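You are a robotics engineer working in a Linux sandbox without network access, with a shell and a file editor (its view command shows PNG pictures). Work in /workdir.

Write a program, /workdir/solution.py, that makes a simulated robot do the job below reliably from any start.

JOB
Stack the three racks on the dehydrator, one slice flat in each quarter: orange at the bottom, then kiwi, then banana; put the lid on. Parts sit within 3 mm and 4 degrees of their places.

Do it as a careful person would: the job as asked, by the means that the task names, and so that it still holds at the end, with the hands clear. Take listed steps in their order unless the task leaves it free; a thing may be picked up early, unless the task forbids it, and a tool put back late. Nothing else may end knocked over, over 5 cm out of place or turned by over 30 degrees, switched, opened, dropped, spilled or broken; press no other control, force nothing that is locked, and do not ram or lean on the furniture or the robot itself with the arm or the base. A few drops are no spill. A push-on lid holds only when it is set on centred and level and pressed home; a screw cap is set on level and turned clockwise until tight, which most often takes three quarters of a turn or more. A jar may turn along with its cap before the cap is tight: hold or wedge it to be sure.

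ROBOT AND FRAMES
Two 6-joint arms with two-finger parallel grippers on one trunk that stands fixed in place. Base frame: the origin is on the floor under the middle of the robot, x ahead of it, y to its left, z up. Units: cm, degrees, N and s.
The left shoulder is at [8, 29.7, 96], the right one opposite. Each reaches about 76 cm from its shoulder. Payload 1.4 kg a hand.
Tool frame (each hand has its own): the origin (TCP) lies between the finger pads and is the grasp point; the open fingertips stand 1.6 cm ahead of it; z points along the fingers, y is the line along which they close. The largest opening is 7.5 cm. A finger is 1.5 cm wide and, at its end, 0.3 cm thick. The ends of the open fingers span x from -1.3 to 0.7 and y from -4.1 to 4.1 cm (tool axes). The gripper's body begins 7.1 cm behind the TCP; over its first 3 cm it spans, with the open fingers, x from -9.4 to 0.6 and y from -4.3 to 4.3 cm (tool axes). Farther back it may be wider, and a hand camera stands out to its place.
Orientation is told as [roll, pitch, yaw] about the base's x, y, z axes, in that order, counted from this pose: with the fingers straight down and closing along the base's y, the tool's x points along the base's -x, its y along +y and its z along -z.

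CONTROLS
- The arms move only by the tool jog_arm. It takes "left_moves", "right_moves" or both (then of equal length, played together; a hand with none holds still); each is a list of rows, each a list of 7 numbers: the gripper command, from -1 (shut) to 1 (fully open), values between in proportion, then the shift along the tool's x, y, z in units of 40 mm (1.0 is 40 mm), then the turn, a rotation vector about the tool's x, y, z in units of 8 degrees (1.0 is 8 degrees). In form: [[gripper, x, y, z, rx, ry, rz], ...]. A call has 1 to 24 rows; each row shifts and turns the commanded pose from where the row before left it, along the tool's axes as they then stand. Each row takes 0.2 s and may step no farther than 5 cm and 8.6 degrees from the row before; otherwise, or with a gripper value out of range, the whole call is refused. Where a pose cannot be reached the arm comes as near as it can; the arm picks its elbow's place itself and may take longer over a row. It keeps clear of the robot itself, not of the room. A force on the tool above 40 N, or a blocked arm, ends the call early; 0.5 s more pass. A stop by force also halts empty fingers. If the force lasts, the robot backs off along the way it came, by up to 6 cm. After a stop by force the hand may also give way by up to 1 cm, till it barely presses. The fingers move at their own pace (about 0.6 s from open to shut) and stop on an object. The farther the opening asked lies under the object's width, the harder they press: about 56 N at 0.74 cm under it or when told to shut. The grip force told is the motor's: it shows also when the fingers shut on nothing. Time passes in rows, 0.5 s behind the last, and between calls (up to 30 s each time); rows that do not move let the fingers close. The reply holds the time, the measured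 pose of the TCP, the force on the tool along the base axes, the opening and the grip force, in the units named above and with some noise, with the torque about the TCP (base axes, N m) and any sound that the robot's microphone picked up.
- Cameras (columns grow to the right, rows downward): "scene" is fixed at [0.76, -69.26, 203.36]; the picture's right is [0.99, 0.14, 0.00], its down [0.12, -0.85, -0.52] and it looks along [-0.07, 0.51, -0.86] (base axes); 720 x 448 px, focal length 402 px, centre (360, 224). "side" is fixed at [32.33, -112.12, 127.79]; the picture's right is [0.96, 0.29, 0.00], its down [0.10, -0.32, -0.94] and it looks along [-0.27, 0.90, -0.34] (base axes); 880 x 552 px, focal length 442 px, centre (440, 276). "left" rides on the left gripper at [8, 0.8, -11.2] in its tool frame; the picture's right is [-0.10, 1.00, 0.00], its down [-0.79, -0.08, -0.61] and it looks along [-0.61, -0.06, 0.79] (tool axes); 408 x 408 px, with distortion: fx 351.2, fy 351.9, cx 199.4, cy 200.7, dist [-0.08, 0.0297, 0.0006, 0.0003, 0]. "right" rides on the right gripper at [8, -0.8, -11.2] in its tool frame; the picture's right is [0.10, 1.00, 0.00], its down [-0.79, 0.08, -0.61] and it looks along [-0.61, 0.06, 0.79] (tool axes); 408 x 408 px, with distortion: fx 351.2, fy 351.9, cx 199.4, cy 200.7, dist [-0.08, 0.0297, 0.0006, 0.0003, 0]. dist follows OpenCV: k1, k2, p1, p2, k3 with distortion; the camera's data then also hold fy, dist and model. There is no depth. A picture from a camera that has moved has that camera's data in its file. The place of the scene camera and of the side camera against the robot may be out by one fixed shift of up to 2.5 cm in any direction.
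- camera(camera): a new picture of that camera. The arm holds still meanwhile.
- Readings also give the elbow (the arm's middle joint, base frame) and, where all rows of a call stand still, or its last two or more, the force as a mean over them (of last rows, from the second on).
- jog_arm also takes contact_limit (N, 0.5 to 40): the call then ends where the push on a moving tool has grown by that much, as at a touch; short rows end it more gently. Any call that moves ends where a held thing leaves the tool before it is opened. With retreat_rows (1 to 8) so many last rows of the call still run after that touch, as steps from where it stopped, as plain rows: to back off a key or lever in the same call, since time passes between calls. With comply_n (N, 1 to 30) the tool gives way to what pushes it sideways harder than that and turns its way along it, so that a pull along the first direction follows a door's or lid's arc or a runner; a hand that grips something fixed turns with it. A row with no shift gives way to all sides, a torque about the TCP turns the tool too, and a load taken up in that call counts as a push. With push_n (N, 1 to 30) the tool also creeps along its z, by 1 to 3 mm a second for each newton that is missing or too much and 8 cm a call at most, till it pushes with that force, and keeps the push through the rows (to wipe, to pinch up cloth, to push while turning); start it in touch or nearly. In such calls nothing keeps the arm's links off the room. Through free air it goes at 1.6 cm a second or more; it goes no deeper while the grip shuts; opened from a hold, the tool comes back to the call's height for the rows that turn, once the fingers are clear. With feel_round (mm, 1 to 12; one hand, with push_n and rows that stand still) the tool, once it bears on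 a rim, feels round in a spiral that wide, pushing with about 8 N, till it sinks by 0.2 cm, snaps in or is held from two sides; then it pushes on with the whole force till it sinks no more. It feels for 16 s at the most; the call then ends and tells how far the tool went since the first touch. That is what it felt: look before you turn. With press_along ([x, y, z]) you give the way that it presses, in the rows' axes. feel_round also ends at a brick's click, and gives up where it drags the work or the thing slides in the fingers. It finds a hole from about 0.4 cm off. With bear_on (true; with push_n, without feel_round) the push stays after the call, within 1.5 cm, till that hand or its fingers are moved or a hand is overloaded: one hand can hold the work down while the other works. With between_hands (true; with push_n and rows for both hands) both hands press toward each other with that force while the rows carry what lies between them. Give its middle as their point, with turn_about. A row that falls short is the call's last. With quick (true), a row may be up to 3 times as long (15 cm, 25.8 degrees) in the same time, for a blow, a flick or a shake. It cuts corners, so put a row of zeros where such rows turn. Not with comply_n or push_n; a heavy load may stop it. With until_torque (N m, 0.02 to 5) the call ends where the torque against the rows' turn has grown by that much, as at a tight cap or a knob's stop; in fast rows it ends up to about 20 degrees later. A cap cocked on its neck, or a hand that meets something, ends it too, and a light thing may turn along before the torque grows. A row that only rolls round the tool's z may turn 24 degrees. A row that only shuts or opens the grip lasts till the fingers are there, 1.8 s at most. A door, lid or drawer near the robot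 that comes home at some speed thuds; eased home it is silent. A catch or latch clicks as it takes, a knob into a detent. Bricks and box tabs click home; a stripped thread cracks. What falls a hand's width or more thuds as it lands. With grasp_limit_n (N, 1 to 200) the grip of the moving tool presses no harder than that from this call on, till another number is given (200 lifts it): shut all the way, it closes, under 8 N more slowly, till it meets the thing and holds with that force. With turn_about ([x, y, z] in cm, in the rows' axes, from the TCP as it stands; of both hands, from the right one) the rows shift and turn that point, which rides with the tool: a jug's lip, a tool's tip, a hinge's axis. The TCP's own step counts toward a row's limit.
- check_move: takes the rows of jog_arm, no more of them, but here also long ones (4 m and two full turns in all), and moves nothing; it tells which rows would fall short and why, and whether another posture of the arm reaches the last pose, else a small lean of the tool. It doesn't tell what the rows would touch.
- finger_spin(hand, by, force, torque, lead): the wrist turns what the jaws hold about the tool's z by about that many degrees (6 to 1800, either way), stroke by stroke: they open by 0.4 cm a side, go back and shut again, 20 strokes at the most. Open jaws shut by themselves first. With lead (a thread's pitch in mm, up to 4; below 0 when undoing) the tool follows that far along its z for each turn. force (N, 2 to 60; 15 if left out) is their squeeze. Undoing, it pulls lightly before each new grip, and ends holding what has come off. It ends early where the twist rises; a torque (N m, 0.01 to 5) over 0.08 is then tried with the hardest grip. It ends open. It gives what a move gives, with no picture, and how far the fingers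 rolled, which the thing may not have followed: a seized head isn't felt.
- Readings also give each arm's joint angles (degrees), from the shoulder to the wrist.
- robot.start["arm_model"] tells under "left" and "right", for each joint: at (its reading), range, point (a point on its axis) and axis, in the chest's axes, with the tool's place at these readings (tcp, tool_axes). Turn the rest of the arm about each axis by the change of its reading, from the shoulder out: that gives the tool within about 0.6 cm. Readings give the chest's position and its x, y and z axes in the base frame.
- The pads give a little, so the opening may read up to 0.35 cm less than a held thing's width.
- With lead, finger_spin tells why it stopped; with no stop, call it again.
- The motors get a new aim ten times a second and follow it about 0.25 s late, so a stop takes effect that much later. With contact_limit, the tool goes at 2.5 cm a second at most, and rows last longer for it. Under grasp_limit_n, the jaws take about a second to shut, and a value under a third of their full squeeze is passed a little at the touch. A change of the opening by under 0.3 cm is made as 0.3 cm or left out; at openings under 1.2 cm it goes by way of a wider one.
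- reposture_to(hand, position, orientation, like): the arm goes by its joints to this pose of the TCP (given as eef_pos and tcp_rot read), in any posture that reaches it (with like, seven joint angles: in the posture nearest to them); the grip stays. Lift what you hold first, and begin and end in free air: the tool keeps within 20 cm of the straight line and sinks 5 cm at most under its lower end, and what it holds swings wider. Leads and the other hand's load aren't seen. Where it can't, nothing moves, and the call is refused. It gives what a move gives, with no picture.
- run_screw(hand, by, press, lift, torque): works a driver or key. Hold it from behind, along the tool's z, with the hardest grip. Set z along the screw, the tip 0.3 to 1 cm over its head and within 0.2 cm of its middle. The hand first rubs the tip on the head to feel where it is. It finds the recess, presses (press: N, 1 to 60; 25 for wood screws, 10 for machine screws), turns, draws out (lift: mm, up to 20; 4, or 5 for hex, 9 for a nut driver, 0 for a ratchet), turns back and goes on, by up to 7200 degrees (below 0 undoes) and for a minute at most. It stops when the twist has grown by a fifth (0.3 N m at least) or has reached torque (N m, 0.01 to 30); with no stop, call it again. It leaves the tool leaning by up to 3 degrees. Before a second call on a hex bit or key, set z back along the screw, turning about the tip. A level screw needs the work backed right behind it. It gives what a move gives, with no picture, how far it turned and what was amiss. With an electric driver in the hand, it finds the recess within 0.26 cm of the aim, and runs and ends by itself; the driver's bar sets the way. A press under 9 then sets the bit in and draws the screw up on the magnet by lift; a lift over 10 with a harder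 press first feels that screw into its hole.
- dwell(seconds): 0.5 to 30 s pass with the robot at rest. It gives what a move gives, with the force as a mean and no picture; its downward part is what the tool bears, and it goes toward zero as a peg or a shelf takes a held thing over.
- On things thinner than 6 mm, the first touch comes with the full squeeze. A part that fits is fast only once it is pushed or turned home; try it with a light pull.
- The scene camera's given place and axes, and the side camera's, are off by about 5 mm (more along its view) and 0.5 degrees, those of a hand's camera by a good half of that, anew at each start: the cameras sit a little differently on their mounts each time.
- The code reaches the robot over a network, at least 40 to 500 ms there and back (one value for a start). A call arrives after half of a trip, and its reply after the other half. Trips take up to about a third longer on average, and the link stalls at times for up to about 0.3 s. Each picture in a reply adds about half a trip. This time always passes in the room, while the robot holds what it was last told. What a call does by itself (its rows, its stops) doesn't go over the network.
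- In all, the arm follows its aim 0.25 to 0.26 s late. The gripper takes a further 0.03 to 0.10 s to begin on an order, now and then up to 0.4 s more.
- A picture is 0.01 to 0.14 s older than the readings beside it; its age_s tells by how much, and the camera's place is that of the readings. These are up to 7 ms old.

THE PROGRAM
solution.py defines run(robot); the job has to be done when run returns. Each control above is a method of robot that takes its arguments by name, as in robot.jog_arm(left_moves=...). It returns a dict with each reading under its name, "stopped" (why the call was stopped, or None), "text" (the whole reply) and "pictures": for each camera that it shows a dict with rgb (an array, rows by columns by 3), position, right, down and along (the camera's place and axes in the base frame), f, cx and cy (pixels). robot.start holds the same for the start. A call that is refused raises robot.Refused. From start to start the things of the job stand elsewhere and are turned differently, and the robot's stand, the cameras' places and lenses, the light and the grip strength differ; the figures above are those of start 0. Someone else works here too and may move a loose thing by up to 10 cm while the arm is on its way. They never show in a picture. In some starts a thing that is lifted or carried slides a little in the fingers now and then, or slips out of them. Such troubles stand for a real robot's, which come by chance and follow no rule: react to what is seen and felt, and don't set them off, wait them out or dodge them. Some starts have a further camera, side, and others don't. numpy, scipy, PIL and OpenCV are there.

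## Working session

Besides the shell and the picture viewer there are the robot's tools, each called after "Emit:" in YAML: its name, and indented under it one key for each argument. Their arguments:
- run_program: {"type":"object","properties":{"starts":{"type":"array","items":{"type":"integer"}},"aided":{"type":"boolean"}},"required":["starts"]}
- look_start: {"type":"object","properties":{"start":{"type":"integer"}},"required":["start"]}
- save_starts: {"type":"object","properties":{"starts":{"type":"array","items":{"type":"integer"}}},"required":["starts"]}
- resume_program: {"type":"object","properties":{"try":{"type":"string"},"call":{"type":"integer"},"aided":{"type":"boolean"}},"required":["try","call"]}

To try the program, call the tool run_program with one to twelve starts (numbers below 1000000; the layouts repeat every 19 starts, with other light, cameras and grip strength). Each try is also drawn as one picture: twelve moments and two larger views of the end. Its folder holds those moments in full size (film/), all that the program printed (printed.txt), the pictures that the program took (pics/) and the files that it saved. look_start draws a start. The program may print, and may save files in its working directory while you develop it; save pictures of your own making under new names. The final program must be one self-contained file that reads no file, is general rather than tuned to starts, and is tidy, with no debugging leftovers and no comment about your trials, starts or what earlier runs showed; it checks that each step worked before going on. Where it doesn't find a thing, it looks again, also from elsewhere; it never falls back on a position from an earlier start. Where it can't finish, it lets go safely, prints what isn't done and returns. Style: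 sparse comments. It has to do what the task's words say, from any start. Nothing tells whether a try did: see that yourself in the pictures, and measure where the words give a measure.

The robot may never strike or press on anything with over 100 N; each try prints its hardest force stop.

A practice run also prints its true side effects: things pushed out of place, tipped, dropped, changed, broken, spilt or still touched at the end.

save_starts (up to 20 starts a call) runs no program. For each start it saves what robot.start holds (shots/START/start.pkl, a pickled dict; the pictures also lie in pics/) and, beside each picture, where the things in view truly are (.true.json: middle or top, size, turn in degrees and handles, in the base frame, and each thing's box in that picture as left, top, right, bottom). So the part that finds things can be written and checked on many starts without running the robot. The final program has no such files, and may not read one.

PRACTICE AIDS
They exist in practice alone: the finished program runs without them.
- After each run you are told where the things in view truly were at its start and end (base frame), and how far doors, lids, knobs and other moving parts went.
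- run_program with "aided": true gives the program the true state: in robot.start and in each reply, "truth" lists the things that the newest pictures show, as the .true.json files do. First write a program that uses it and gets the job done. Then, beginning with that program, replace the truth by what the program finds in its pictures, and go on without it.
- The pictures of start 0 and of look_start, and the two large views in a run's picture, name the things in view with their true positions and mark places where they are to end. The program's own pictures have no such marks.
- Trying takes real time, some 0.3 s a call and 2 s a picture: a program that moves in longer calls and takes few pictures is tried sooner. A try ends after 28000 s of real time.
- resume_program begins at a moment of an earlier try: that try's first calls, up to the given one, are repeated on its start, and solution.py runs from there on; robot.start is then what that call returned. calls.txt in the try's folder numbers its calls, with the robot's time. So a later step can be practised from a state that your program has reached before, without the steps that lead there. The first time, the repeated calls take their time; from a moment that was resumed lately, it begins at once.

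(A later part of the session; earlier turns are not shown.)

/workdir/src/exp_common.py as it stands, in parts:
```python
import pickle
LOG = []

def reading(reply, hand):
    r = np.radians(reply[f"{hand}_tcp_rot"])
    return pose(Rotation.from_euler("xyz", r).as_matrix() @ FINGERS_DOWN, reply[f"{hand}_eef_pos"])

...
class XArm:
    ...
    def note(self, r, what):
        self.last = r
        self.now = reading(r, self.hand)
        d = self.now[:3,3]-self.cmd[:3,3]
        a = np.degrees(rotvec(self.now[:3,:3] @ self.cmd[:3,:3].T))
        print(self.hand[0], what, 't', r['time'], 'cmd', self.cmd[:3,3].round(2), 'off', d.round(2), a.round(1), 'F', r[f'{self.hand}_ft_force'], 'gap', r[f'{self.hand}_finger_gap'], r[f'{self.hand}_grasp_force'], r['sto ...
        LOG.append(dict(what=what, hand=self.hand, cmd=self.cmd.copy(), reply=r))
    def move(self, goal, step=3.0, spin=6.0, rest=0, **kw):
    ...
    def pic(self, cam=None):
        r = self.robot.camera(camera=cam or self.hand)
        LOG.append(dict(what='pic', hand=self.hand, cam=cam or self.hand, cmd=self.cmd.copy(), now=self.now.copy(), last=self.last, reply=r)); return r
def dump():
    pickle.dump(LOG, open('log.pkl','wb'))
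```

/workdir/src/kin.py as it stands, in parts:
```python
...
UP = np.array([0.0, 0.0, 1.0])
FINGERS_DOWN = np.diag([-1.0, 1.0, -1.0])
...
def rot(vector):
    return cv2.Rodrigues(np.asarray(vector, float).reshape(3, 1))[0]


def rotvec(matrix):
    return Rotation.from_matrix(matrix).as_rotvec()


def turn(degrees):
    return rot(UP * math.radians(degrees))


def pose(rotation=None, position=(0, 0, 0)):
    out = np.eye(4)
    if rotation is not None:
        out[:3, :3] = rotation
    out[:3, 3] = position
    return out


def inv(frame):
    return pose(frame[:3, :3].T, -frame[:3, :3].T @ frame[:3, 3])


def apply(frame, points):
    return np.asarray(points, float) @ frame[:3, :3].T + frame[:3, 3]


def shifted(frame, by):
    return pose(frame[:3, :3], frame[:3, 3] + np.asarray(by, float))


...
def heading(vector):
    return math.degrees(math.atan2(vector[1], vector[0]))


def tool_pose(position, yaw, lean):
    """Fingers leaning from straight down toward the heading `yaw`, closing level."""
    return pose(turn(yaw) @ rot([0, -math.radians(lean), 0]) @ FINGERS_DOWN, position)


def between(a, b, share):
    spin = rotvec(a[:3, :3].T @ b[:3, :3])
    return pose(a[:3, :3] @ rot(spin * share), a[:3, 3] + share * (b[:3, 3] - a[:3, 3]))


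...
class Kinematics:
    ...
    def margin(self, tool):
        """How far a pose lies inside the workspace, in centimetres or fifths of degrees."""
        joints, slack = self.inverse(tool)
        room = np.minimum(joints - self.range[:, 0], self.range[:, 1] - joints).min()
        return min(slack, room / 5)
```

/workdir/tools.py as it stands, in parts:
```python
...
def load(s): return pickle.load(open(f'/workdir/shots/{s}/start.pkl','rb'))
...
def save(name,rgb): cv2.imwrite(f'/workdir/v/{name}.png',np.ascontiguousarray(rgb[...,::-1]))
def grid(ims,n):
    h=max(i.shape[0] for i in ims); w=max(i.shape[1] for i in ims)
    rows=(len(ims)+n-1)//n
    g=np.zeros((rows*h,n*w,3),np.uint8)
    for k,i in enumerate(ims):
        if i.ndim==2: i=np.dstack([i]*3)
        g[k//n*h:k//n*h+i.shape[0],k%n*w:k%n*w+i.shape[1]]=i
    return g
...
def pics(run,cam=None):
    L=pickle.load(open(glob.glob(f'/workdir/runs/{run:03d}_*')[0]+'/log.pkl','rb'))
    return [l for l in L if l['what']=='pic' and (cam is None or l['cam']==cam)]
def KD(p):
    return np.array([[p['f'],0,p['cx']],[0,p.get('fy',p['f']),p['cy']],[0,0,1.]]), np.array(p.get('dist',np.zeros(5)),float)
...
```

View /workdir/v/e1.png

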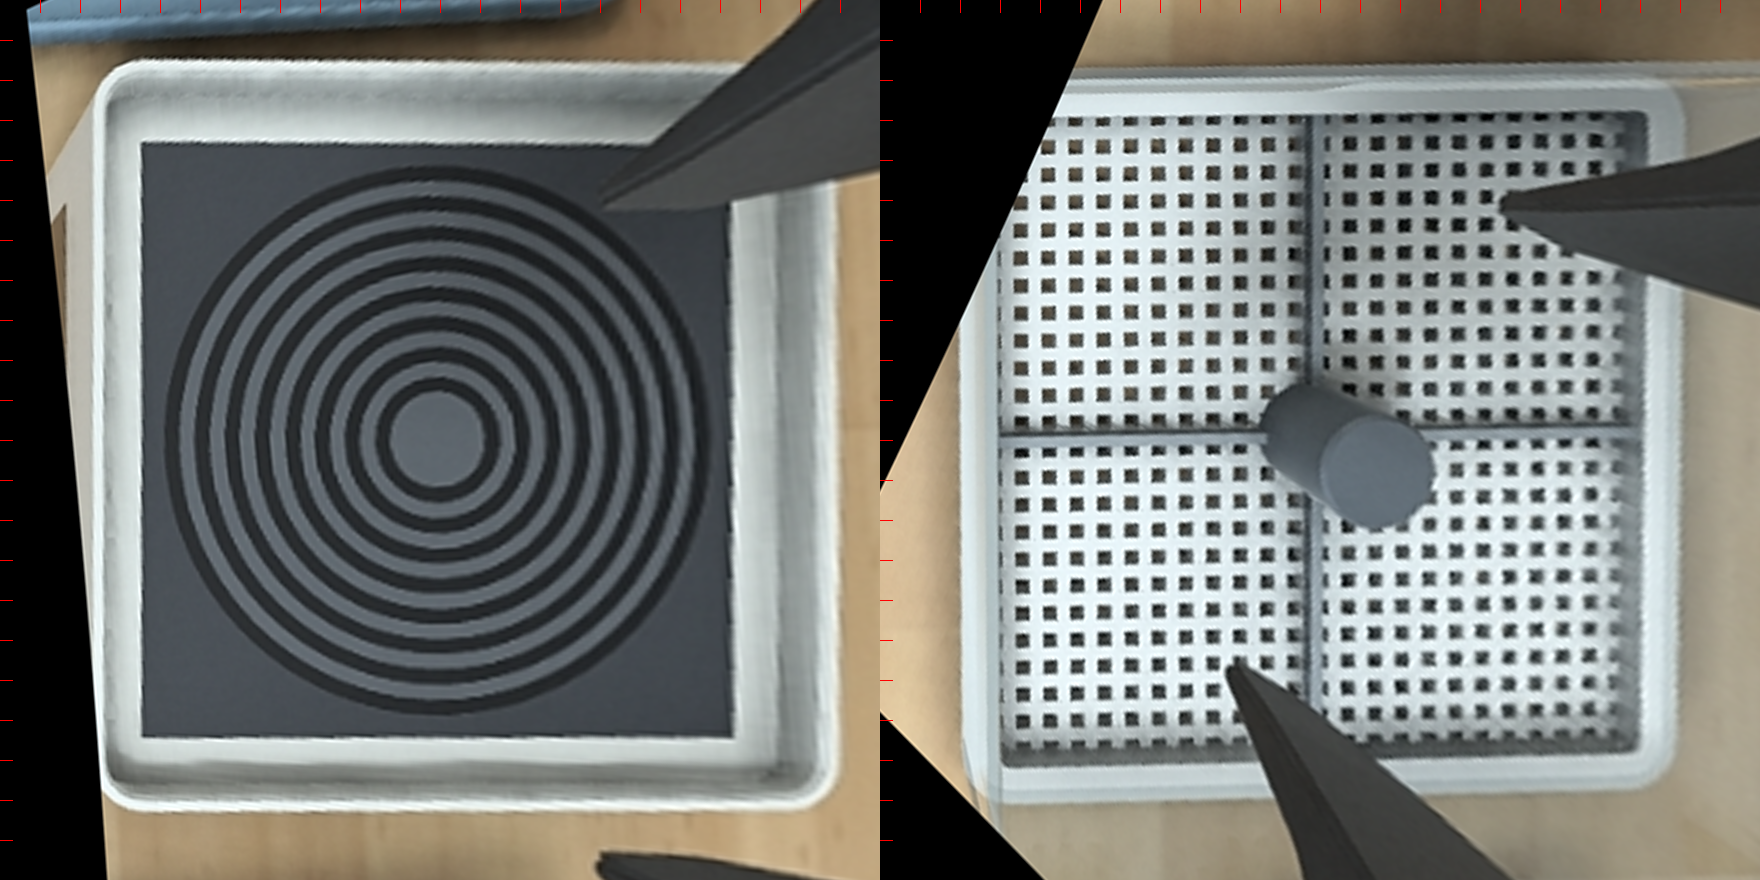

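```bash
cd /workdir; cat > src/exp2.py <<'EOF'

def campose(p):
    return pose(Rotation.from_matrix(np.array([p['right'],p['down'],p['along']]).T).as_matrix(),p['position'])

def run(robot):
    np.set_printoptions(precision=2, suppress=True, linewidth=200)
    LOG.append(dict(what='start', reply=robot.start))
    L, R = XArm(robot,'left'), XArm(robot,'right')
    rng = np.random.default_rng(1)
    def views(A, target, n, zmin, leans, dists):
        mount = inv(reading(robot.start, A.hand)) @ campose(robot.start['pictures'][A.hand])
        ray = mount[:3,:3] @ np.array([0,-0.17,1.0]); ray/=np.linalg.norm(ray)
        k=0
        for _ in range(5000):
            yaw = heading(np.array(target)-A.kin.foot)+rng.uniform(-55,55)
            T = tool_pose((0,0,0), yaw, rng.uniform(*leans)) @ pose(rot([math.radians(rng.uniform(-10,10)),0,0]))
            T[:3,3] = np.array(target) - T[:3,:3] @ (mount[:3,3]+ray*rng.uniform(*dists))
            if A.kin.margin(T)<1 or T[2,3]<zmin or apply(T,mount[:3,3])[2]<zmin+3: continue
            if min(A.kin.margin(between(A.cmd,T,s)) for s in np.linspace(0,1,8))<0.3: continue
            A.move(T, rest=2); A.pic(); k+=1
            if k%5==0:
                A.move(shifted(T,rng.normal(size=3)*1.2+[0,0,1])@pose(rot(rng.normal(size=3)*.06))); A.move(T,rest=2); A.pic()
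            if k>=n: break
    try:
        views(L,(55,11.9,81.5),20,87,(-5,35),(18,34))
        L.move(tool_pose((42,25,95),0,20))
        views(L,(50.8,35,74.4),15,87,(-5,30),(22,36))
        L.move(tool_pose((45,40,90),0,20))
        views(L,(56.1,54.7,74.4),15,82,(-5,35),(18,32))
        L.move(tool_pose((55,35,90),0,35))
        views(L,(74.9,34.9,74.4),6,84,(15,45),(18,34))
        L.move(tool_pose((45,25,95),0,20))
        L.move(tool_pose((45,12,95),0,0),rest=2)
        R.move(tool_pose((35,-25,95),45,30))
        R.move(tool_pose((38,-15,100),80,50),rest=2); R.pic()
        R.move(tool_pose((38,-8,105),85,50),rest=2); R.pic()
        R.move(tool_pose((35,-25,95),45,30))
        L.move(tool_pose((40,40,95),0,10))
        views(R,(55,11.9,81.5),12,87,(-5,40),(20,36))
        R.move(tool_pose((45,-20,92),10,25))
        views(R,(74,-23,74.5),14,80,(10,45),(16,32))
        for A in (L,R):
            for g in (0.6,0.2,-0.4,-1):
                A.grip=g; A.move(A.cmd,rest=3); A.pic()
    finally:
        dump()
EOF
cat src/kin.py src/exp_common.py src/exp2.py > solution.py; sed -i 's/^        print(self.hand\[0\], what/        if r["stopped"] or VERBOSE: print(self.hand[0], what/; s/^LOG = \[\]/LOG = []; VERBOSE = False/' src/exp_common.py; cat src/kin.py src/exp_common.py src/exp2.py > solution.py
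```

```text
(no output)
```

Emit:
run_program:
  starts: [14]
  aided: true

```text
start 14: the program ran to its end; ended at 289 s after 238 calls; force stops 0; side effects: none; picture: runs/005_start14/film.png
truly, at the start (base frame, cm): dehydrator base middle [55.0, 11.9, 78.2], turned 1.0 degrees; drying rack middle [50.8, 35.0, 76.0], turned -98.0 degrees; orange slice middle [53.9, -13.0, 75.0], turned 131.0 degrees; orange slice middle [52.7, -20.3, 75.0], turned -179.0 degrees; orange slice middle [51.6, -27.6, 75.0], turned -129.0 degrees; drying rack middle [74.9, 34.9, 76.0], turned 81.0 degrees; kiwi slice middle [48.1, -4.6, 75.0], turned 81.0 degrees; kiwi slice middle [46.9, -11.9, 75.0], turned 131.0 degrees; kiwi slice middle [45.8, -19.2, 75.0], turned -179.0 degrees; kiwi slice middle [44.7, -26.6, 75.0], turned -129.0 degrees; drying rack middle [56.1, 54.7, 76.0], turned -99.0 degrees; banana slice middle [42.1, -3.7, 75.1], turned 81.0 degrees; banana slice middle [41.0, -11.0, 75.1], turned 131.0 degrees; banana slice middle [39.9, -18.3, 75.1], turned -179.0 degrees; banana slice middle [38.8, -25.7, 75.1], turned -129.0 degrees; dehydrator lid middle [74.0, -23.0, 75.9], turned 88.0 degrees
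truly, at the end (base frame, cm): dehydrator base middle [55.0, 11.9, 78.2], turned 1.0 degrees; drying rack middle [50.8, 35.0, 76.0], turned -98.0 degrees; orange slice middle [53.9, -13.0, 75.0], turned 131.0 degrees; orange slice middle [52.7, -20.3, 75.0], turned -179.0 degrees; orange slice middle [51.6, -27.6, 75.0], turned -129.0 degrees; drying rack middle [74.9, 34.9, 76.0], turned 81.0 degrees; kiwi slice middle [48.1, -4.6, 75.0], turned 81.0 degrees; kiwi slice middle [46.9, -11.9, 75.0], turned 131.0 degrees; kiwi slice middle [45.8, -19.2, 75.0], turned -179.0 degrees; kiwi slice middle [44.7, -26.6, 75.0], turned -129.0 degrees; drying rack middle [56.1, 54.7, 76.0], turned -99.0 degrees; banana slice middle [42.1, -3.7, 75.1], turned 81.0 degrees; banana slice middle [41.0, -11.0, 75.1], turned 131.0 degrees; banana slice middle [39.9, -18.3, 75.1], turned -179.0 degrees; banana slice middle [38.8, -25.7, 75.1], turned -129.0 degrees; dehydrator lid middle [74.0, -23.0, 75.9], turned 88.0 degrees
```

```bash
cd /workdir; python3 -c "
from tools import *
P=pics(5); print(len(P)); print(''.join(l['cam'][0] for l in P))
R=[l['reply']['pictures']['right']['rgb'] for l in P if l['cam']=='right']
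z=lambda im:cv2.resize(im,None,fx=1.5,fy=1.5,interpolation=cv2.INTER_CUBIC)
save('e1',grid([z(R[i]) for i in (0,1,17,20,24,28)],3))
"
```

```text
107
lllllllllllllllllllllllllllllllllllllllllllllllllllllllllllllllllllrrrrrrrrrrrrrrrrrrrrrrrrrrrrrrrrllllrrrr
```

View /workdir/v/e1.png

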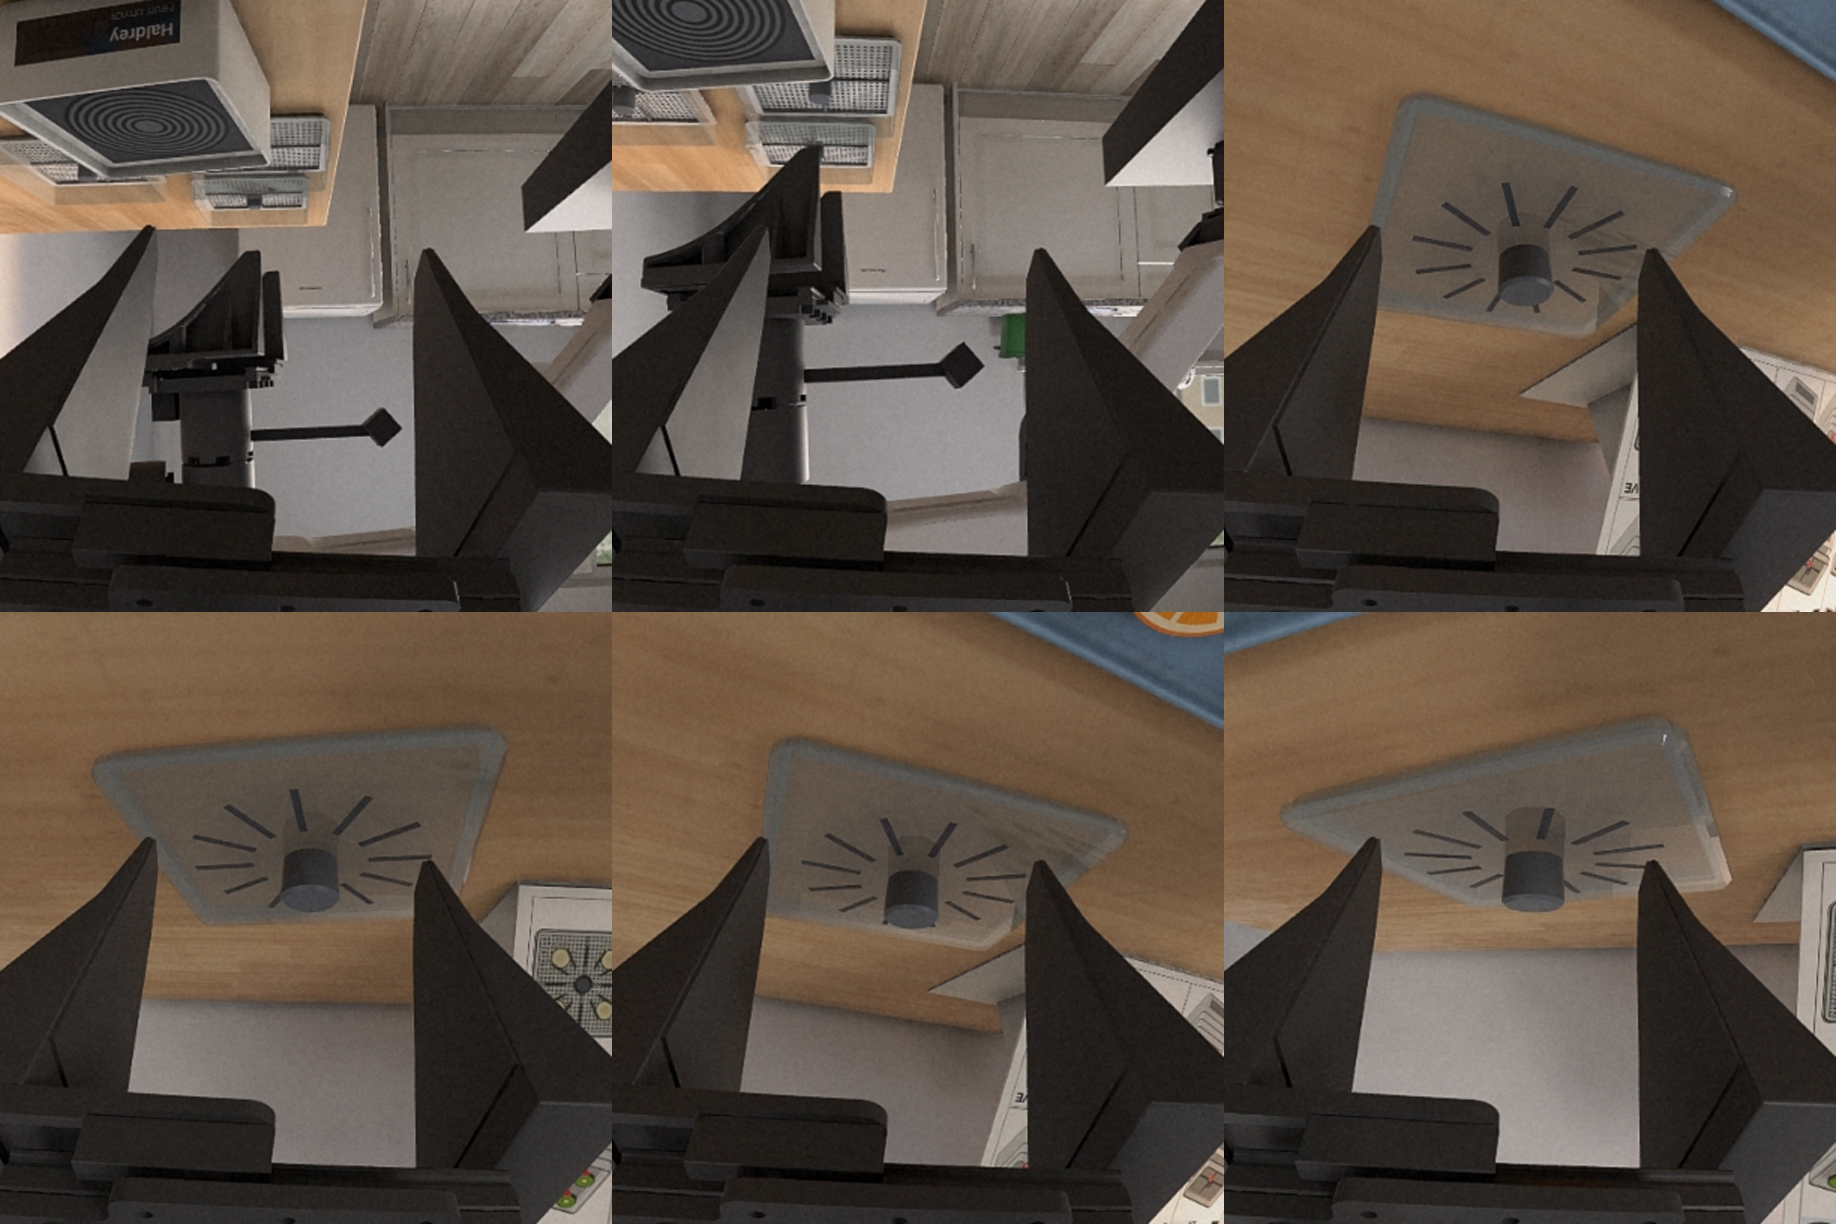

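```bash
cd /workdir; cat > src/see.py <<'EOF'


# ---------------------------------------------------------------- pictures

EDGE, LINE, BORDER = 0, 1, 2


class View:
    """A picture with its lens, the camera's pose in the room and the pixels that show the room."""

    def __init__(self, picture, frame):
        self.rgb = np.asarray(picture["rgb"], np.float32)
        self.gray = self.rgb.mean(axis=2)
        self.focal = np.array([picture["f"], picture.get("fy", picture["f"])], float)
        self.centre = np.array([picture["cx"], picture["cy"]], float)
        self.dist = np.array(picture.get("dist", np.zeros(5)), float)
        self.frame = frame
        self.free = np.zeros(self.gray.shape, np.uint8)
        self.free[2:-2, 2:-2] = 1

    def pixels(self, points):
        """Pixels of points given in the camera's axes."""
        flat = np.clip(points[..., :2] / np.maximum(points[..., 2:], 0.1), -3, 3)
        x, y = flat[..., 0], flat[..., 1]
        k1, k2, p1, p2, k3 = self.dist
        r2 = x * x + y * y
        gain = 1 + r2 * (k1 + r2 * (k2 + r2 * k3))
        bent = np.stack([x * gain + 2 * p1 * x * y + p2 * (r2 + 2 * x * x),
                         y * gain + p1 * (r2 + 2 * y * y) + 2 * p2 * x * y], axis=-1)
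        return bent * self.focal + self.centre

    def sample(self, image, pixels):
        grid = pixels.reshape(len(pixels), -1, 2).astype(np.float32)
        mode = cv2.INTER_NEAREST if image.dtype == np.uint8 else cv2.INTER_LINEAR
        out = cv2.remap(image, grid[..., 0], grid[..., 1], mode)
        return out.reshape(pixels.shape[:-1] + image.shape[2:])

    def hide(self, points, margin=3):
        """Masks the convex hull of points given in the camera's axes."""
        hull = cv2.convexHull(np.round(self.pixels(points)).astype(np.int32))
        self.free = self.free.copy()
        cv2.fillConvexPoly(self.free, hull, 0)
        cv2.polylines(self.free, [hull], True, 0, 2 * margin + 1)


def marks(points, across, kind, width=0.0, along=None):
    """Rows of point, direction across (to the brighter side), direction along, kind and width."""
    points = np.atleast_2d(points)
    across = np.broadcast_to(across, points.shape)
    along = np.cross(UP, across) if along is None else np.broadcast_to(along, points.shape)
    return np.column_stack([points, across, along, np.full(len(points), kind), np.full(len(points), width)])


def fourfold(rows):
    spins = [turn(90 * k).T for k in range(4)]
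    return np.vstack([np.column_stack([rows[:, :3] @ s, rows[:, 3:6] @ s, rows[:, 6:9] @ s, rows[:, 9:]])
                      for s in spins])


def square_marks(half, z, outward, kind=EDGE, span=None, count=14):
    span = half - 0.5 if span is None else span
    points = [[half, y, z] for y in np.linspace(-span, span, count)]
    return fourfold(marks(points, [outward, 0.0, 0.0], kind))


def circle(radius, z, count=24):
    angles = np.arange(count) * 2 * math.pi / count
    return np.column_stack([radius * np.cos(angles), radius * np.sin(angles), np.full(count, z)])


def trace(view, local, rows, reach, limit=None):
    """Searches across each mark. Gives the normals, the pixels found, their contrast and what was in view."""
    points = rows[:, :3]
    here = view.pixels(apply(local, points))
    along = view.pixels(apply(local, points + 0.1 * rows[:, 6:9])) - here
    along /= np.linalg.norm(along, axis=1, keepdims=True) + 1e-9
    normal = along[:, ::-1] * [1, -1]
    scale = 10 * np.sum(normal * (view.pixels(apply(local, points + 0.1 * rows[:, 3:6])) - here), axis=1)
    normal *= np.where(scale < 0, -1, 1)[:, None]
    scale = np.abs(scale)
    kind = rows[:, 9]
    gap = np.where(kind == LINE, np.maximum(rows[:, 10] * scale, 1.5), 1.0)
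    steps = np.arange(-reach - 0.5, reach + 0.6, 0.5)
    offsets = steps[None, :, None] + gap[:, None, None] * np.array([-1, 0, 1])
    spots = here[:, None, None] + offsets[..., None] * normal[:, None, None]
    shown = view.sample(view.free, spots).all(axis=2)
    before, middle, after = np.moveaxis(sum(view.sample(view.rgb, spots + t * along[:, None, None])
                                            for t in (-0.8, 0, 0.8)) / 3, 2, 0)
    step = (after - before).mean(axis=2)
    dip = (after + before - 2 * middle).mean(axis=2) / 2
    change = np.sqrt(((after - before) ** 2).mean(axis=2))
    level = (after + before).mean(axis=(1, 2)) / 2 + 15
    answer = np.choose(kind.astype(int)[:, None], [step, dip, change]) / level[:, None]
    peaks = np.zeros_like(shown)
    peaks[:, 1:-1] = (answer[:, 1:-1] >= answer[:, :-2]) & (answer[:, 1:-1] > answer[:, 2:])
    if limit is not None:
        peaks &= np.abs(steps) <= np.maximum(limit * scale, 1)[:, None]
    merit = np.where(peaks & shown, answer * np.exp(-0.4 * (steps / reach) ** 2), 0)
    best = np.clip(merit.argmax(axis=1), 1, len(steps) - 2)
    left, top, right = (answer[np.arange(len(rows)), best + k] for k in (-1, 0, 1))
    offset = steps[best] + 0.25 * np.clip((right - left) / np.maximum(2 * top - left - right, 1e-6), -1, 1)
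    contrast = np.where(merit.max(axis=1) > 0, top, 0)
    visible = shown[:, len(steps) // 2] & ((kind != LINE) | (rows[:, 10] * scale > 0.9))
    return normal, here + offset[:, None] * normal, contrast * visible, visible


def nudge(frame, twist):
    return frame @ pose(rot(twist[3:]), twist[:3])


def twist_between(a, b):
    step = inv(a) @ b
    return np.concatenate([step[:3, 3], rotvec(step[:3, :3])])


class Fit:
    """The pose of a thing in a camera's axes, refined on the marks of its model."""

    def __init__(self, view, local, slack_cm=2.0, slack_deg=4.0):
        self.view, self.local, self.guess = view, local, local
        self.prior = np.diag(np.concatenate([np.full(3, slack_cm), np.radians(slack_deg) * np.ones(3)]) ** -2.0)
        self.info = np.zeros((6, 6))
        self.share, self.count = 0.0, 0

    @property
    def eye(self):
        return inv(self.local)[:3, 3]

    @property
    def frame(self):
        return self.view.frame @ self.local

    def refine(self, rows, reach, limit=None, faint=0.06):
        if not len(rows):
            self.share, self.count = 0.0, 0
            return self
        normal, found, contrast, visible = trace(self.view, self.local, rows, reach, limit)
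        keep = contrast > faint
        points, normal, found = rows[keep, :3], normal[keep], found[keep]
        trust = np.minimum(contrast[keep] / (2.5 * faint), 1.0)

        def misfit(local):
            return np.sum(normal * (self.view.pixels(apply(local, points)) - found), axis=1)

        for spread in np.geomspace(max(reach / 2, 0.6), max(reach / 6, 0.5), 5):
            error = misfit(self.local)
            slope = np.column_stack([(misfit(nudge(self.local, d)) - error) / 1e-4 for d in np.eye(6) * 1e-4])
            weight = trust / (1 + (error / spread) ** 2) ** 2
            weight *= min(1.0, 60 / max(weight.sum(), 1)) / spread ** 2
            self.info = slope.T @ (slope * weight[:, None])
            pull = slope.T @ (weight * error) + self.prior @ twist_between(self.guess, self.local)
            self.local = nudge(self.local, -np.linalg.solve(self.info + self.prior, pull))
        self.count = int(np.sum(np.abs(misfit(self.local)) < 0.9))
        self.share = self.count / max(int(visible.sum()), 1)
        return self
EOF
cat >> tools.py <<'EOF'
def lib(*names):
    g={}
    exec(compile(''.join(open(f'/workdir/src/{n}.py').read() for n in names),'lib','exec'),g)
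    return g
def draw(view,local,pts,col=(255,0,0),im=None,z=2):
    if im is None: im=cv2.resize(view.rgb.astype(np.uint8),None,fx=z,fy=z,interpolation=cv2.INTER_CUBIC)
    P=np.asarray(pts)[:,:3]@local[:3,:3].T+local[:3,3]
    for u in view.pixels(P): cv2.circle(im,tuple(np.round(((u+.5)*z-.5)*8).astype(int).tolist()),6,col,-1,cv2.LINE_AA,3)
    return im
EOF
cat > a2.py <<'EOF'
from tools import *
globals().update(lib('kin','see'))
P=pics(5)
# finger silhouettes: brightest value over pictures
out=[]
for cam in ('left','right'):
    ims=np.array([l['reply']['pictures'][cam]['rgb'] for l in P[:99] if l['cam']==cam]).astype(np.float32)
    m=np.percentile(ims[...,0]-ims[...,2]*.6,75,axis=0)
    out.append(np.clip(m*3,0,255).astype(np.uint8))
ims=[cv2.resize(o,None,fx=2,fy=2,interpolation=cv2.INTER_CUBIC) for o in out]
ims=[np.dstack([i]*3) for i in ims]
for im in ims:
    for k in range(0,408,20):
        cv2.line(im,(2*k,0),(2*k,816),(0,90,200),1); cv2.line(im,(0,2*k),(816,2*k),(0,90,200),1)
        if k%40==0: cv2.putText(im,str(k),(2*k,12),0,.4,(255,0,0)); cv2.putText(im,str(k),(0,2*k),0,.4,(255,0,0))
small=grid([l['reply']['pictures'][l['cam']]['rgb'] for l in P[99:103]],4)
save('e1',np.vstack([grid(ims,2),small]))
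for l in P[99:]: print(l['last'][l['cam']+'_finger_gap'])
for cam in ('left','right'):
    l=[l for l in P if l['cam']==cam][0]; print(inv(l['now'])@campose(l['reply']['pictures'][cam]))
EOF
python3 a2.py
```

```text
5.99
4.51
2.3
0.0
5.99
4.51
2.3
0.0
[[ -0.1   -0.79  -0.61   7.97]
 [  1.    -0.08  -0.06   0.86]
 [ -0.    -0.61   0.79 -11.25]
 [  0.     0.     0.     1.  ]]
[[  0.1   -0.79  -0.61   8.09]
 [  1.     0.08   0.06  -0.81]
 [ -0.    -0.61   0.79 -11.14]
 [  0.     0.     0.     1.  ]]
```

View /workdir/v/e1.png

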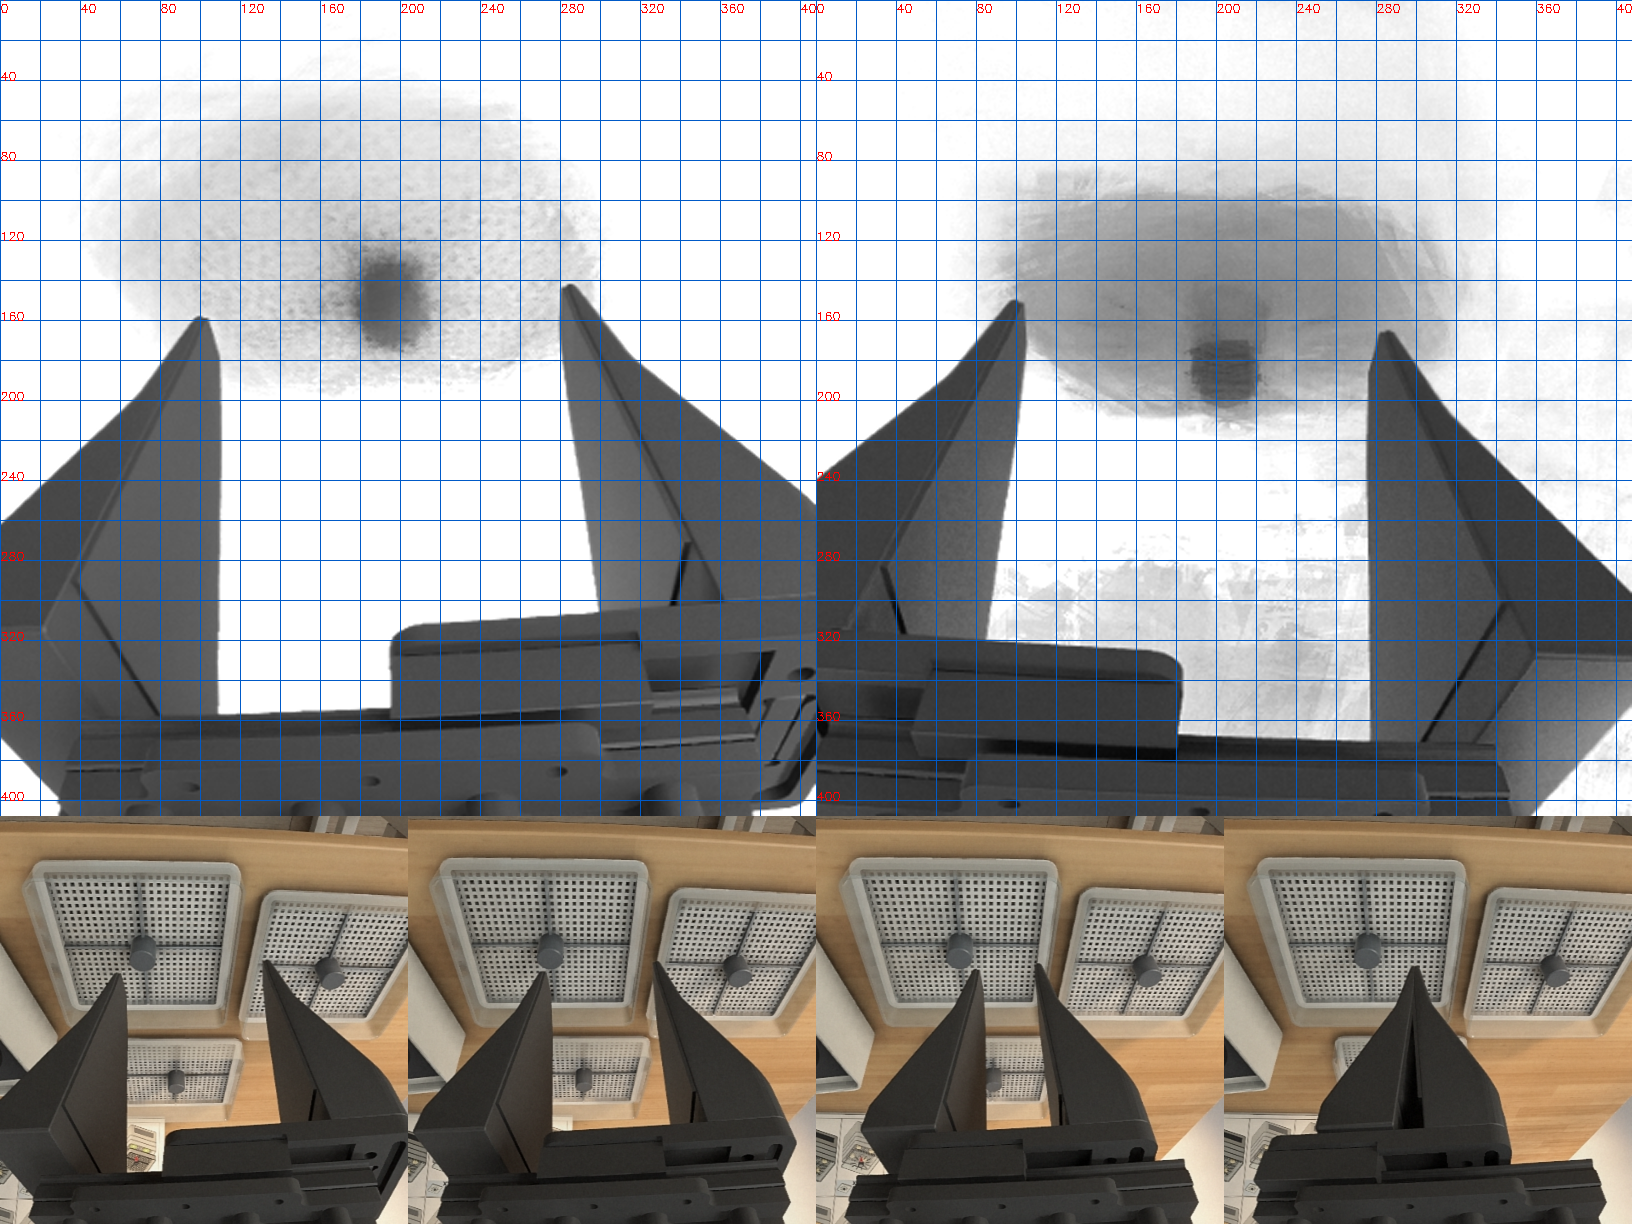

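```bash
cd /workdir; cat > a3.py <<'EOF'
from tools import *
globals().update(lib('kin','see'))
P=pics(5)
l=P[0]; p=l['reply']['pictures']['left']; M=inv(l['now'])@campose(p); K,D=KD(p)
def ray(u): 
    x=cv2.undistortPoints(np.array([[u]],float),K,D)[0,0]; return M[:3,:3]@np.array([*x,1])
def pair(a,b,half=None,x=None):
    ra,rb=ray(a),ray(b)
    t=2*half/(rb[1]/rb[2]-ra[1]/ra[2]) if half else (x-M[0,3])/((ra[0]/ra[2]+rb[0]/rb[2])/2)
    return M[:3,3]+ra/ra[2]*t, M[:3,3]+rb/rb[2]*t
print('inner tip',pair((104,160),(281,144),3.75))
print('inner knee',pair((110,181),(280,166),3.75))
print('inner low',pair((109.5,322),(300,306),3.75))
for x in (0.3,.6,.9):
  print('outer tip',pair((97.5,160),(288,143),x=x))
  print('outer knee',pair((69,198),(315,178),x=x))
  print('outer',pair((0,262),(391,238),x=x))
  print('corner',pair((37,290),(345,268),x=x))
  print('corner2',pair((22,314),(361,297),x=x))
  print('bar',pair((205,312),(408,296),x=x))
EOF
python3 a3.py
```

```text
inner tip (array([ 0.63, -3.95,  1.61]), array([0.67, 3.55, 1.61]))
inner knee (array([-0.44, -3.95,  1.59]), array([-0.39,  3.55,  1.59]))
inner low (array([-3.95, -3.91, -3.26]), array([-3.61,  3.59, -3.26]))
outer tip (array([ 0.28, -4.49,  2.27]), array([0.32, 3.99, 2.27]))
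outer knee (array([ 0.29, -4.99, -0.49]), array([ 0.31,  4.45, -0.49]))
outer (array([ 0.36, -6.3 , -3.78]), array([ 0.24,  5.9 , -3.78]))
corner (array([ 0.24, -4.66, -4.89]), array([ 0.36,  4.13, -4.89]))
corner2 (array([ 0.35, -4.72, -5.78]), array([ 0.25,  4.28, -5.78]))
bar (array([ 0.26,  0.26, -5.93]), array([ 0.34,  5.4 , -5.93]))
outer tip (array([ 0.58, -4.28,  1.75]), array([0.62, 3.87, 1.75]))
outer knee (array([ 0.59, -4.76, -0.91]), array([ 0.61,  4.3 , -0.91]))
outer (array([ 0.66, -6.02, -4.07]), array([ 0.54,  5.7 , -4.07]))
corner (array([ 0.54, -4.45, -5.14]), array([ 0.66,  4.  , -5.14]))
corner2 (array([ 0.65, -4.5 , -6.  ]), array([ 0.55,  4.14, -6.  ]))
bar (array([ 0.56,  0.28, -6.13]), array([ 0.64,  5.22, -6.13]))
outer tip (array([ 0.88, -4.07,  1.22]), array([0.92, 3.75, 1.22]))
outer knee (array([ 0.89, -4.53, -1.33]), array([ 0.91,  4.16, -1.33]))
outer (array([ 0.95, -5.74, -4.36]), array([ 0.85,  5.5 , -4.36]))
corner (array([ 0.84, -4.23, -5.39]), array([ 0.96,  3.87, -5.39]))
corner2 (array([ 0.95, -4.28, -6.21]), array([ 0.85,  4.01, -6.21]))
bar (array([ 0.86,  0.31, -6.34]), array([ 0.94,  5.05, -6.34]))
```

```bash
cd /workdir; cat > src/models.py <<'EOF'


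# ---------------------------------------------------------------- the hand as its camera sees it

FINGER_BACK = np.array([[0.65, 0, 1.6], [-0.42, 0, 1.6], [-3.8, 0, -3.26]])
FINGER_FRONT = np.array([[0.65, 0.3, 1.6], [0.65, 0.74, -0.95], [0.65, 2.1, -4.1]])


def finger(points, gap, side):
    return (np.asarray(points, float) + [0, gap / 2, 0]) * [1, side, 1]


def finger_marks(gap):
    rows = []
    for side in (-1, 1):
        for outline, outward in ((FINGER_BACK, -side), (FINGER_FRONT, side)):
            corners = finger(outline, gap, side)
            for a, b in zip(corners, corners[1:]):
                rows.append(marks(np.linspace(a, b, 10)[1:-1], [0.0, outward, 0.0], EDGE, along=b - a))
        rows.append(marks(finger([[0.65, y, 1.6] for y in (0.1, 0.15, 0.2)], gap, side), UP, EDGE, along=[0, 1, 0]))
    return np.vstack(rows)


def hide_hand(view, mount, gap, margin=3):
    to_camera = inv(mount)
    for side in (-1, 1):
        tip = [*FINGER_BACK, *FINGER_FRONT[:2]]
        root = [FINGER_BACK[2], [-6, 0, -6.3], *FINGER_FRONT[1:], [0.65, 3.1, -6.3]]
        for part in (tip, root):
            view.hide(apply(to_camera, finger(part, gap, side)), margin)
    view.hide(apply(to_camera, [[0.65, y, z] for y in (-8, 0, 8) for z in (-6.0, -9.0)]), margin)


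def find_mount(pictures, mount, gap):
    """The camera's true place on the hand, from the outline of the fingers."""
    brightest = np.max([picture["rgb"] for picture in pictures], axis=0)
    view = View({**pictures[0], "rgb": brightest}, mount)
    view.rgb = np.minimum(view.rgb, 1.1 * np.percentile(view.gray[:140], 50))
    fit = Fit(view, inv(mount), 0.6, 0.3)
    for reach in (32, 20, 10, 5, 2.5):
        fit.refine(finger_marks(gap), reach)
    return inv(fit.local), fit.share
EOF
cat > a3.py <<'EOF'
from tools import *
globals().update(lib('kin','see','models'))
def reading(reply, hand):
    r = np.radians(reply[f"{hand}_tcp_rot"])
    return pose(Rotation.from_euler("xyz", r).as_matrix() @ FINGERS_DOWN, reply[f"{hand}_eef_pos"])
D=[];ims=[]
for s in range(19):
    d=load(s)
    for h in ('left','right'):
        p=d['pictures'][h]; M=inv(reading(d,h))@campose(p)
        M2,q=find_mount([p],M,d[h+'_finger_gap'])
        D.append([*(M2[:3,3]-M[:3,3]),*np.degrees(rotvec(M2[:3,:3]@M[:3,:3].T)),q])
        v=View(p,M2); hide_hand(v,M2,7.5); v.rgb[v.free==0]+=[0,0,50]; v.rgb=np.clip(v.rgb,0,255)
        if q<.85 or s==0: ims.append(draw(v,inv(M2),finger_marks(7.5),z=1))
D=np.array(D); print(D[:,6]); g=D[:,6]>.8; print(D[g].mean(0),D[g].std(0),np.abs(D[g]).max(0))
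save('e1',grid(ims[:8],4))
EOF
python3 a3.py
```

```text
[0.78 0.9  0.84 0.94 0.69 0.88 0.87 0.87 0.94 0.88 0.76 0.83 0.71 0.83 0.65 0.7  0.61 0.79 0.46 0.79 0.89 0.84 0.79 0.87 0.86 0.88 0.83 0.87 0.79 0.87 0.79 0.88 0.63 0.99 0.77
 0.87 0.83 0.87]
[ 0.03 -0.01  0.2  -0.01 -0.34 -0.03  0.88] [0.26 0.23 0.24 0.18 0.14 0.15 0.04] [0.61 0.57 0.8  0.58 0.56 0.46 0.99]
```

View /workdir/v/e1.png

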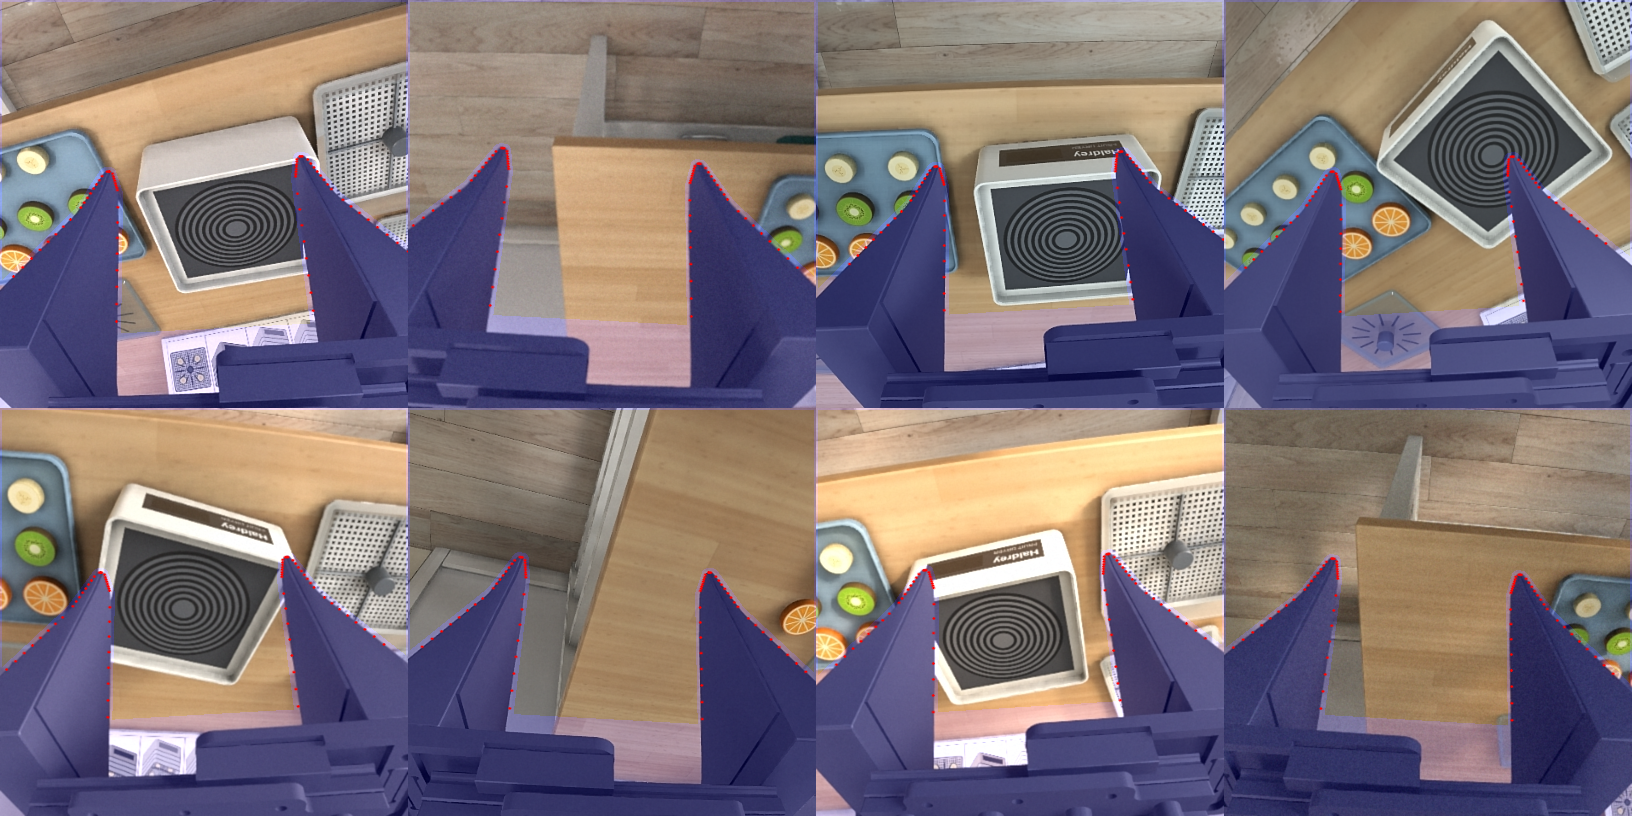

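```bash
cd /workdir; cat > a4.py <<'EOF'
from tools import *
globals().update(lib('kin','see','models'))
P=pics(5)
mounts={}
for cam in ('left','right'):
    Q=[l for l in P[:99] if l['cam']==cam]; ps=[l['reply']['pictures'][cam] for l in Q]
    M=inv(Q[0]['now'])@campose(ps[0]); mounts[cam],q=find_mount(ps[-30:][::5],M,7.5); print(mounts[cam][:3,3]-M[:3,3],q)
def mkview(l):
    cam=l['cam']; v=View(l['reply']['pictures'][cam],l['now']@mounts[cam]); hide_hand(v,mounts[cam],l['last'][cam+'_finger_gap']); return v
if __name__=='__main__':
    A=7.4; fits=[]
    for l in P[:24]:
        v=mkview(l); f=Fit(v,inv(v.frame)@pose(turn(1),(55,11.9,81.5)),3,6)
        for r in (40,25,12,5,2.5): f.refine(square_marks(A,0,1),r,faint=.3)
        fits.append(f)
    print(np.array([f.share for f in fits]))
    good=[f for f in fits if f.share>.9]
    # radial profile of rings
    rs=np.arange(0,7.4,.02); prof=0
    for f in good:
        pts=np.array([circle(r,0,90) for r in rs]); uv=f.view.pixels(apply(f.local,pts)); g=f.view.sample(f.view.gray,uv); m=f.view.sample(f.view.free,uv)
        prof=prof+(g*m).sum(1)/np.maximum(m.sum(1),1)
    d=ndimage.gaussian_filter1d(prof,2,order=1)
    print('down',rs[(d==ndimage.minimum_filter1d(d,15))&(d<-.2*d.max())]); print('up',rs[(d==ndimage.maximum_filter1d(d,15))&(d>.2*d.max())])
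    for f in good[:8]: print(f.frame[:3,3],np.degrees(rotvec(f.frame[:3,:3])))
EOF
python3 a4.py
```

```text
[0.1  0.22 0.02] 0.8714285714285714
[0.19 0.28 0.11] 0.9130434782608695
[1. 1. 1. 1. 1. 1. 1. 1. 1. 1. 1. 1. 1. 1. 1. 1. 1. 1. 1. 1. 1. 1. 1. 1.]
down [1.2  1.94 2.7  3.44 4.2  4.96 5.7  6.46]
up [1.56 2.32 3.08 3.82 4.58 5.32 6.08 6.84]
[54.7  11.17 81.38] [-2.8   1.08 -0.23]
[54.84 11.57 81.73] [-3.31  0.22  1.11]
[54.74 11.44 81.76] [-2.99  0.08  0.04]
[54.73 11.49 81.48] [-3.27  0.49  0.47]
[54.57 11.28 81.13] [-2.72  0.69  0.61]
[54.66 11.53 81.17] [-2.79  0.61  0.84]
[54.82 11.61 81.99] [-3.12 -0.08  0.23]
[55.16 11.53 82.48] [-3.27 -0.52  1.02]
```

```bash
cd /workdir; cat > a5.py <<'EOF'
from a4 import *
A=7.4
def ring_marks():
    return np.vstack([marks(circle(r,0,n),circle(1,0,n),LINE,.37) for r,n in ((1.38+.752*k,8+3*k) for k in range(8))])
def calib(fits,fn,x0,reaches=(6,3,2),faint=.08):
    x=np.array(x0,float)
    for r in reaches:
        obs=[]
        for f in fits:
            n,fo,c,vis=trace(f.view,f.local,fn(x,f),r); obs.append((f,n,fo,c>faint))
        def res(x): return np.concatenate([np.sum(n*(f.view.pixels(apply(f.local,fn(x,f)[:,:3]))-fo),1)[k] for f,n,fo,k in obs])
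        s=optimize.least_squares(res,x,loss='cauchy',f_scale=.5); x=s.x
    return x,len(s.fun),np.median(np.abs(s.fun))
def basefit(l,centre=(55,11.9,81.5)):
    v=mkview(l); f=Fit(v,inv(v.frame)@pose(turn(1),centre),3,6)
    for r in (40,25,12,5,2.5): f.refine(square_marks(A,0,1),r,faint=.3)
    for r in (2,1.5): f.refine(np.vstack([square_marks(A,0,1),ring_marks()]),r,limit=.3)
    return f
if __name__=='__main__':
    np.set_printoptions(precision=3)
    fits=[basefit(l) for l in P[:24]+P[69:83]]; print(np.array([f.share for f in fits]))
    fits=[f for f in fits if f.share>.9]
    print(calib(fits,lambda x,f:square_marks(x[0],x[1],1),[7.4,0]))
    def far(rows,f,sgn=1): return rows
    def outer(x,f):
        rows=square_marks(x[0],x[1],-1,BORDER,7.5); k=np.sum(square_marks(9,1,1,span=7.5)[:,3:6]*(f.eye-square_marks(9,1,1,span=7.5)[:,:3]),1)<0
        return rows[k]
    print('outer far',calib(fits,outer,[9,1]))
    def outer2(x,f):
        rows=square_marks(x[0],x[1],-1,EDGE,7.5); k=np.sum(square_marks(9,1,1,span=7.5)[:,3:6]*(f.eye-square_marks(9,1,1,span=7.5)[:,:3]),1)>1
        return rows[k]
    print('outer near',calib(fits,outer2,[9,1],faint=.05))
    print('inner',calib(fits,lambda x,f:square_marks(x[0],x[1],1,EDGE,7.5),[8.7,1],(3,2,2)))
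    f=fits[3]; save('e1',draw(f.view,f.local,np.vstack([square_marks(9,1,1),square_marks(8.7,1,1)]),z=3)[:800])
EOF
python3 a5.py
```

```text
[0.1  0.22 0.02] 0.8714285714285714
[0.19 0.28 0.11] 0.9130434782608695
[0.921 0.774 0.871 0.723 0.796 0.736 0.913 1.    0.731 0.975 1.    0.98  0.807 0.908 1.    1.    0.721 0.644 0.995 0.65  0.929 0.965 1.    1.    1.    0.617 1.    0.941 0.897
 0.822 1.    0.995 0.877 0.974 0.955 0.936 0.979 0.995]
(array([ 7.399, -0.001]), 1206, np.float64(0.06879519758281927))
outer far (array([8.907, 1.167]), 602, np.float64(0.1399386874572418))
outer near (array([8.89, 1.14]), 345, np.float64(0.11935225170914152))
inner (array([8.581, 1.027]), 1094, np.float64(0.487645960147354))
```

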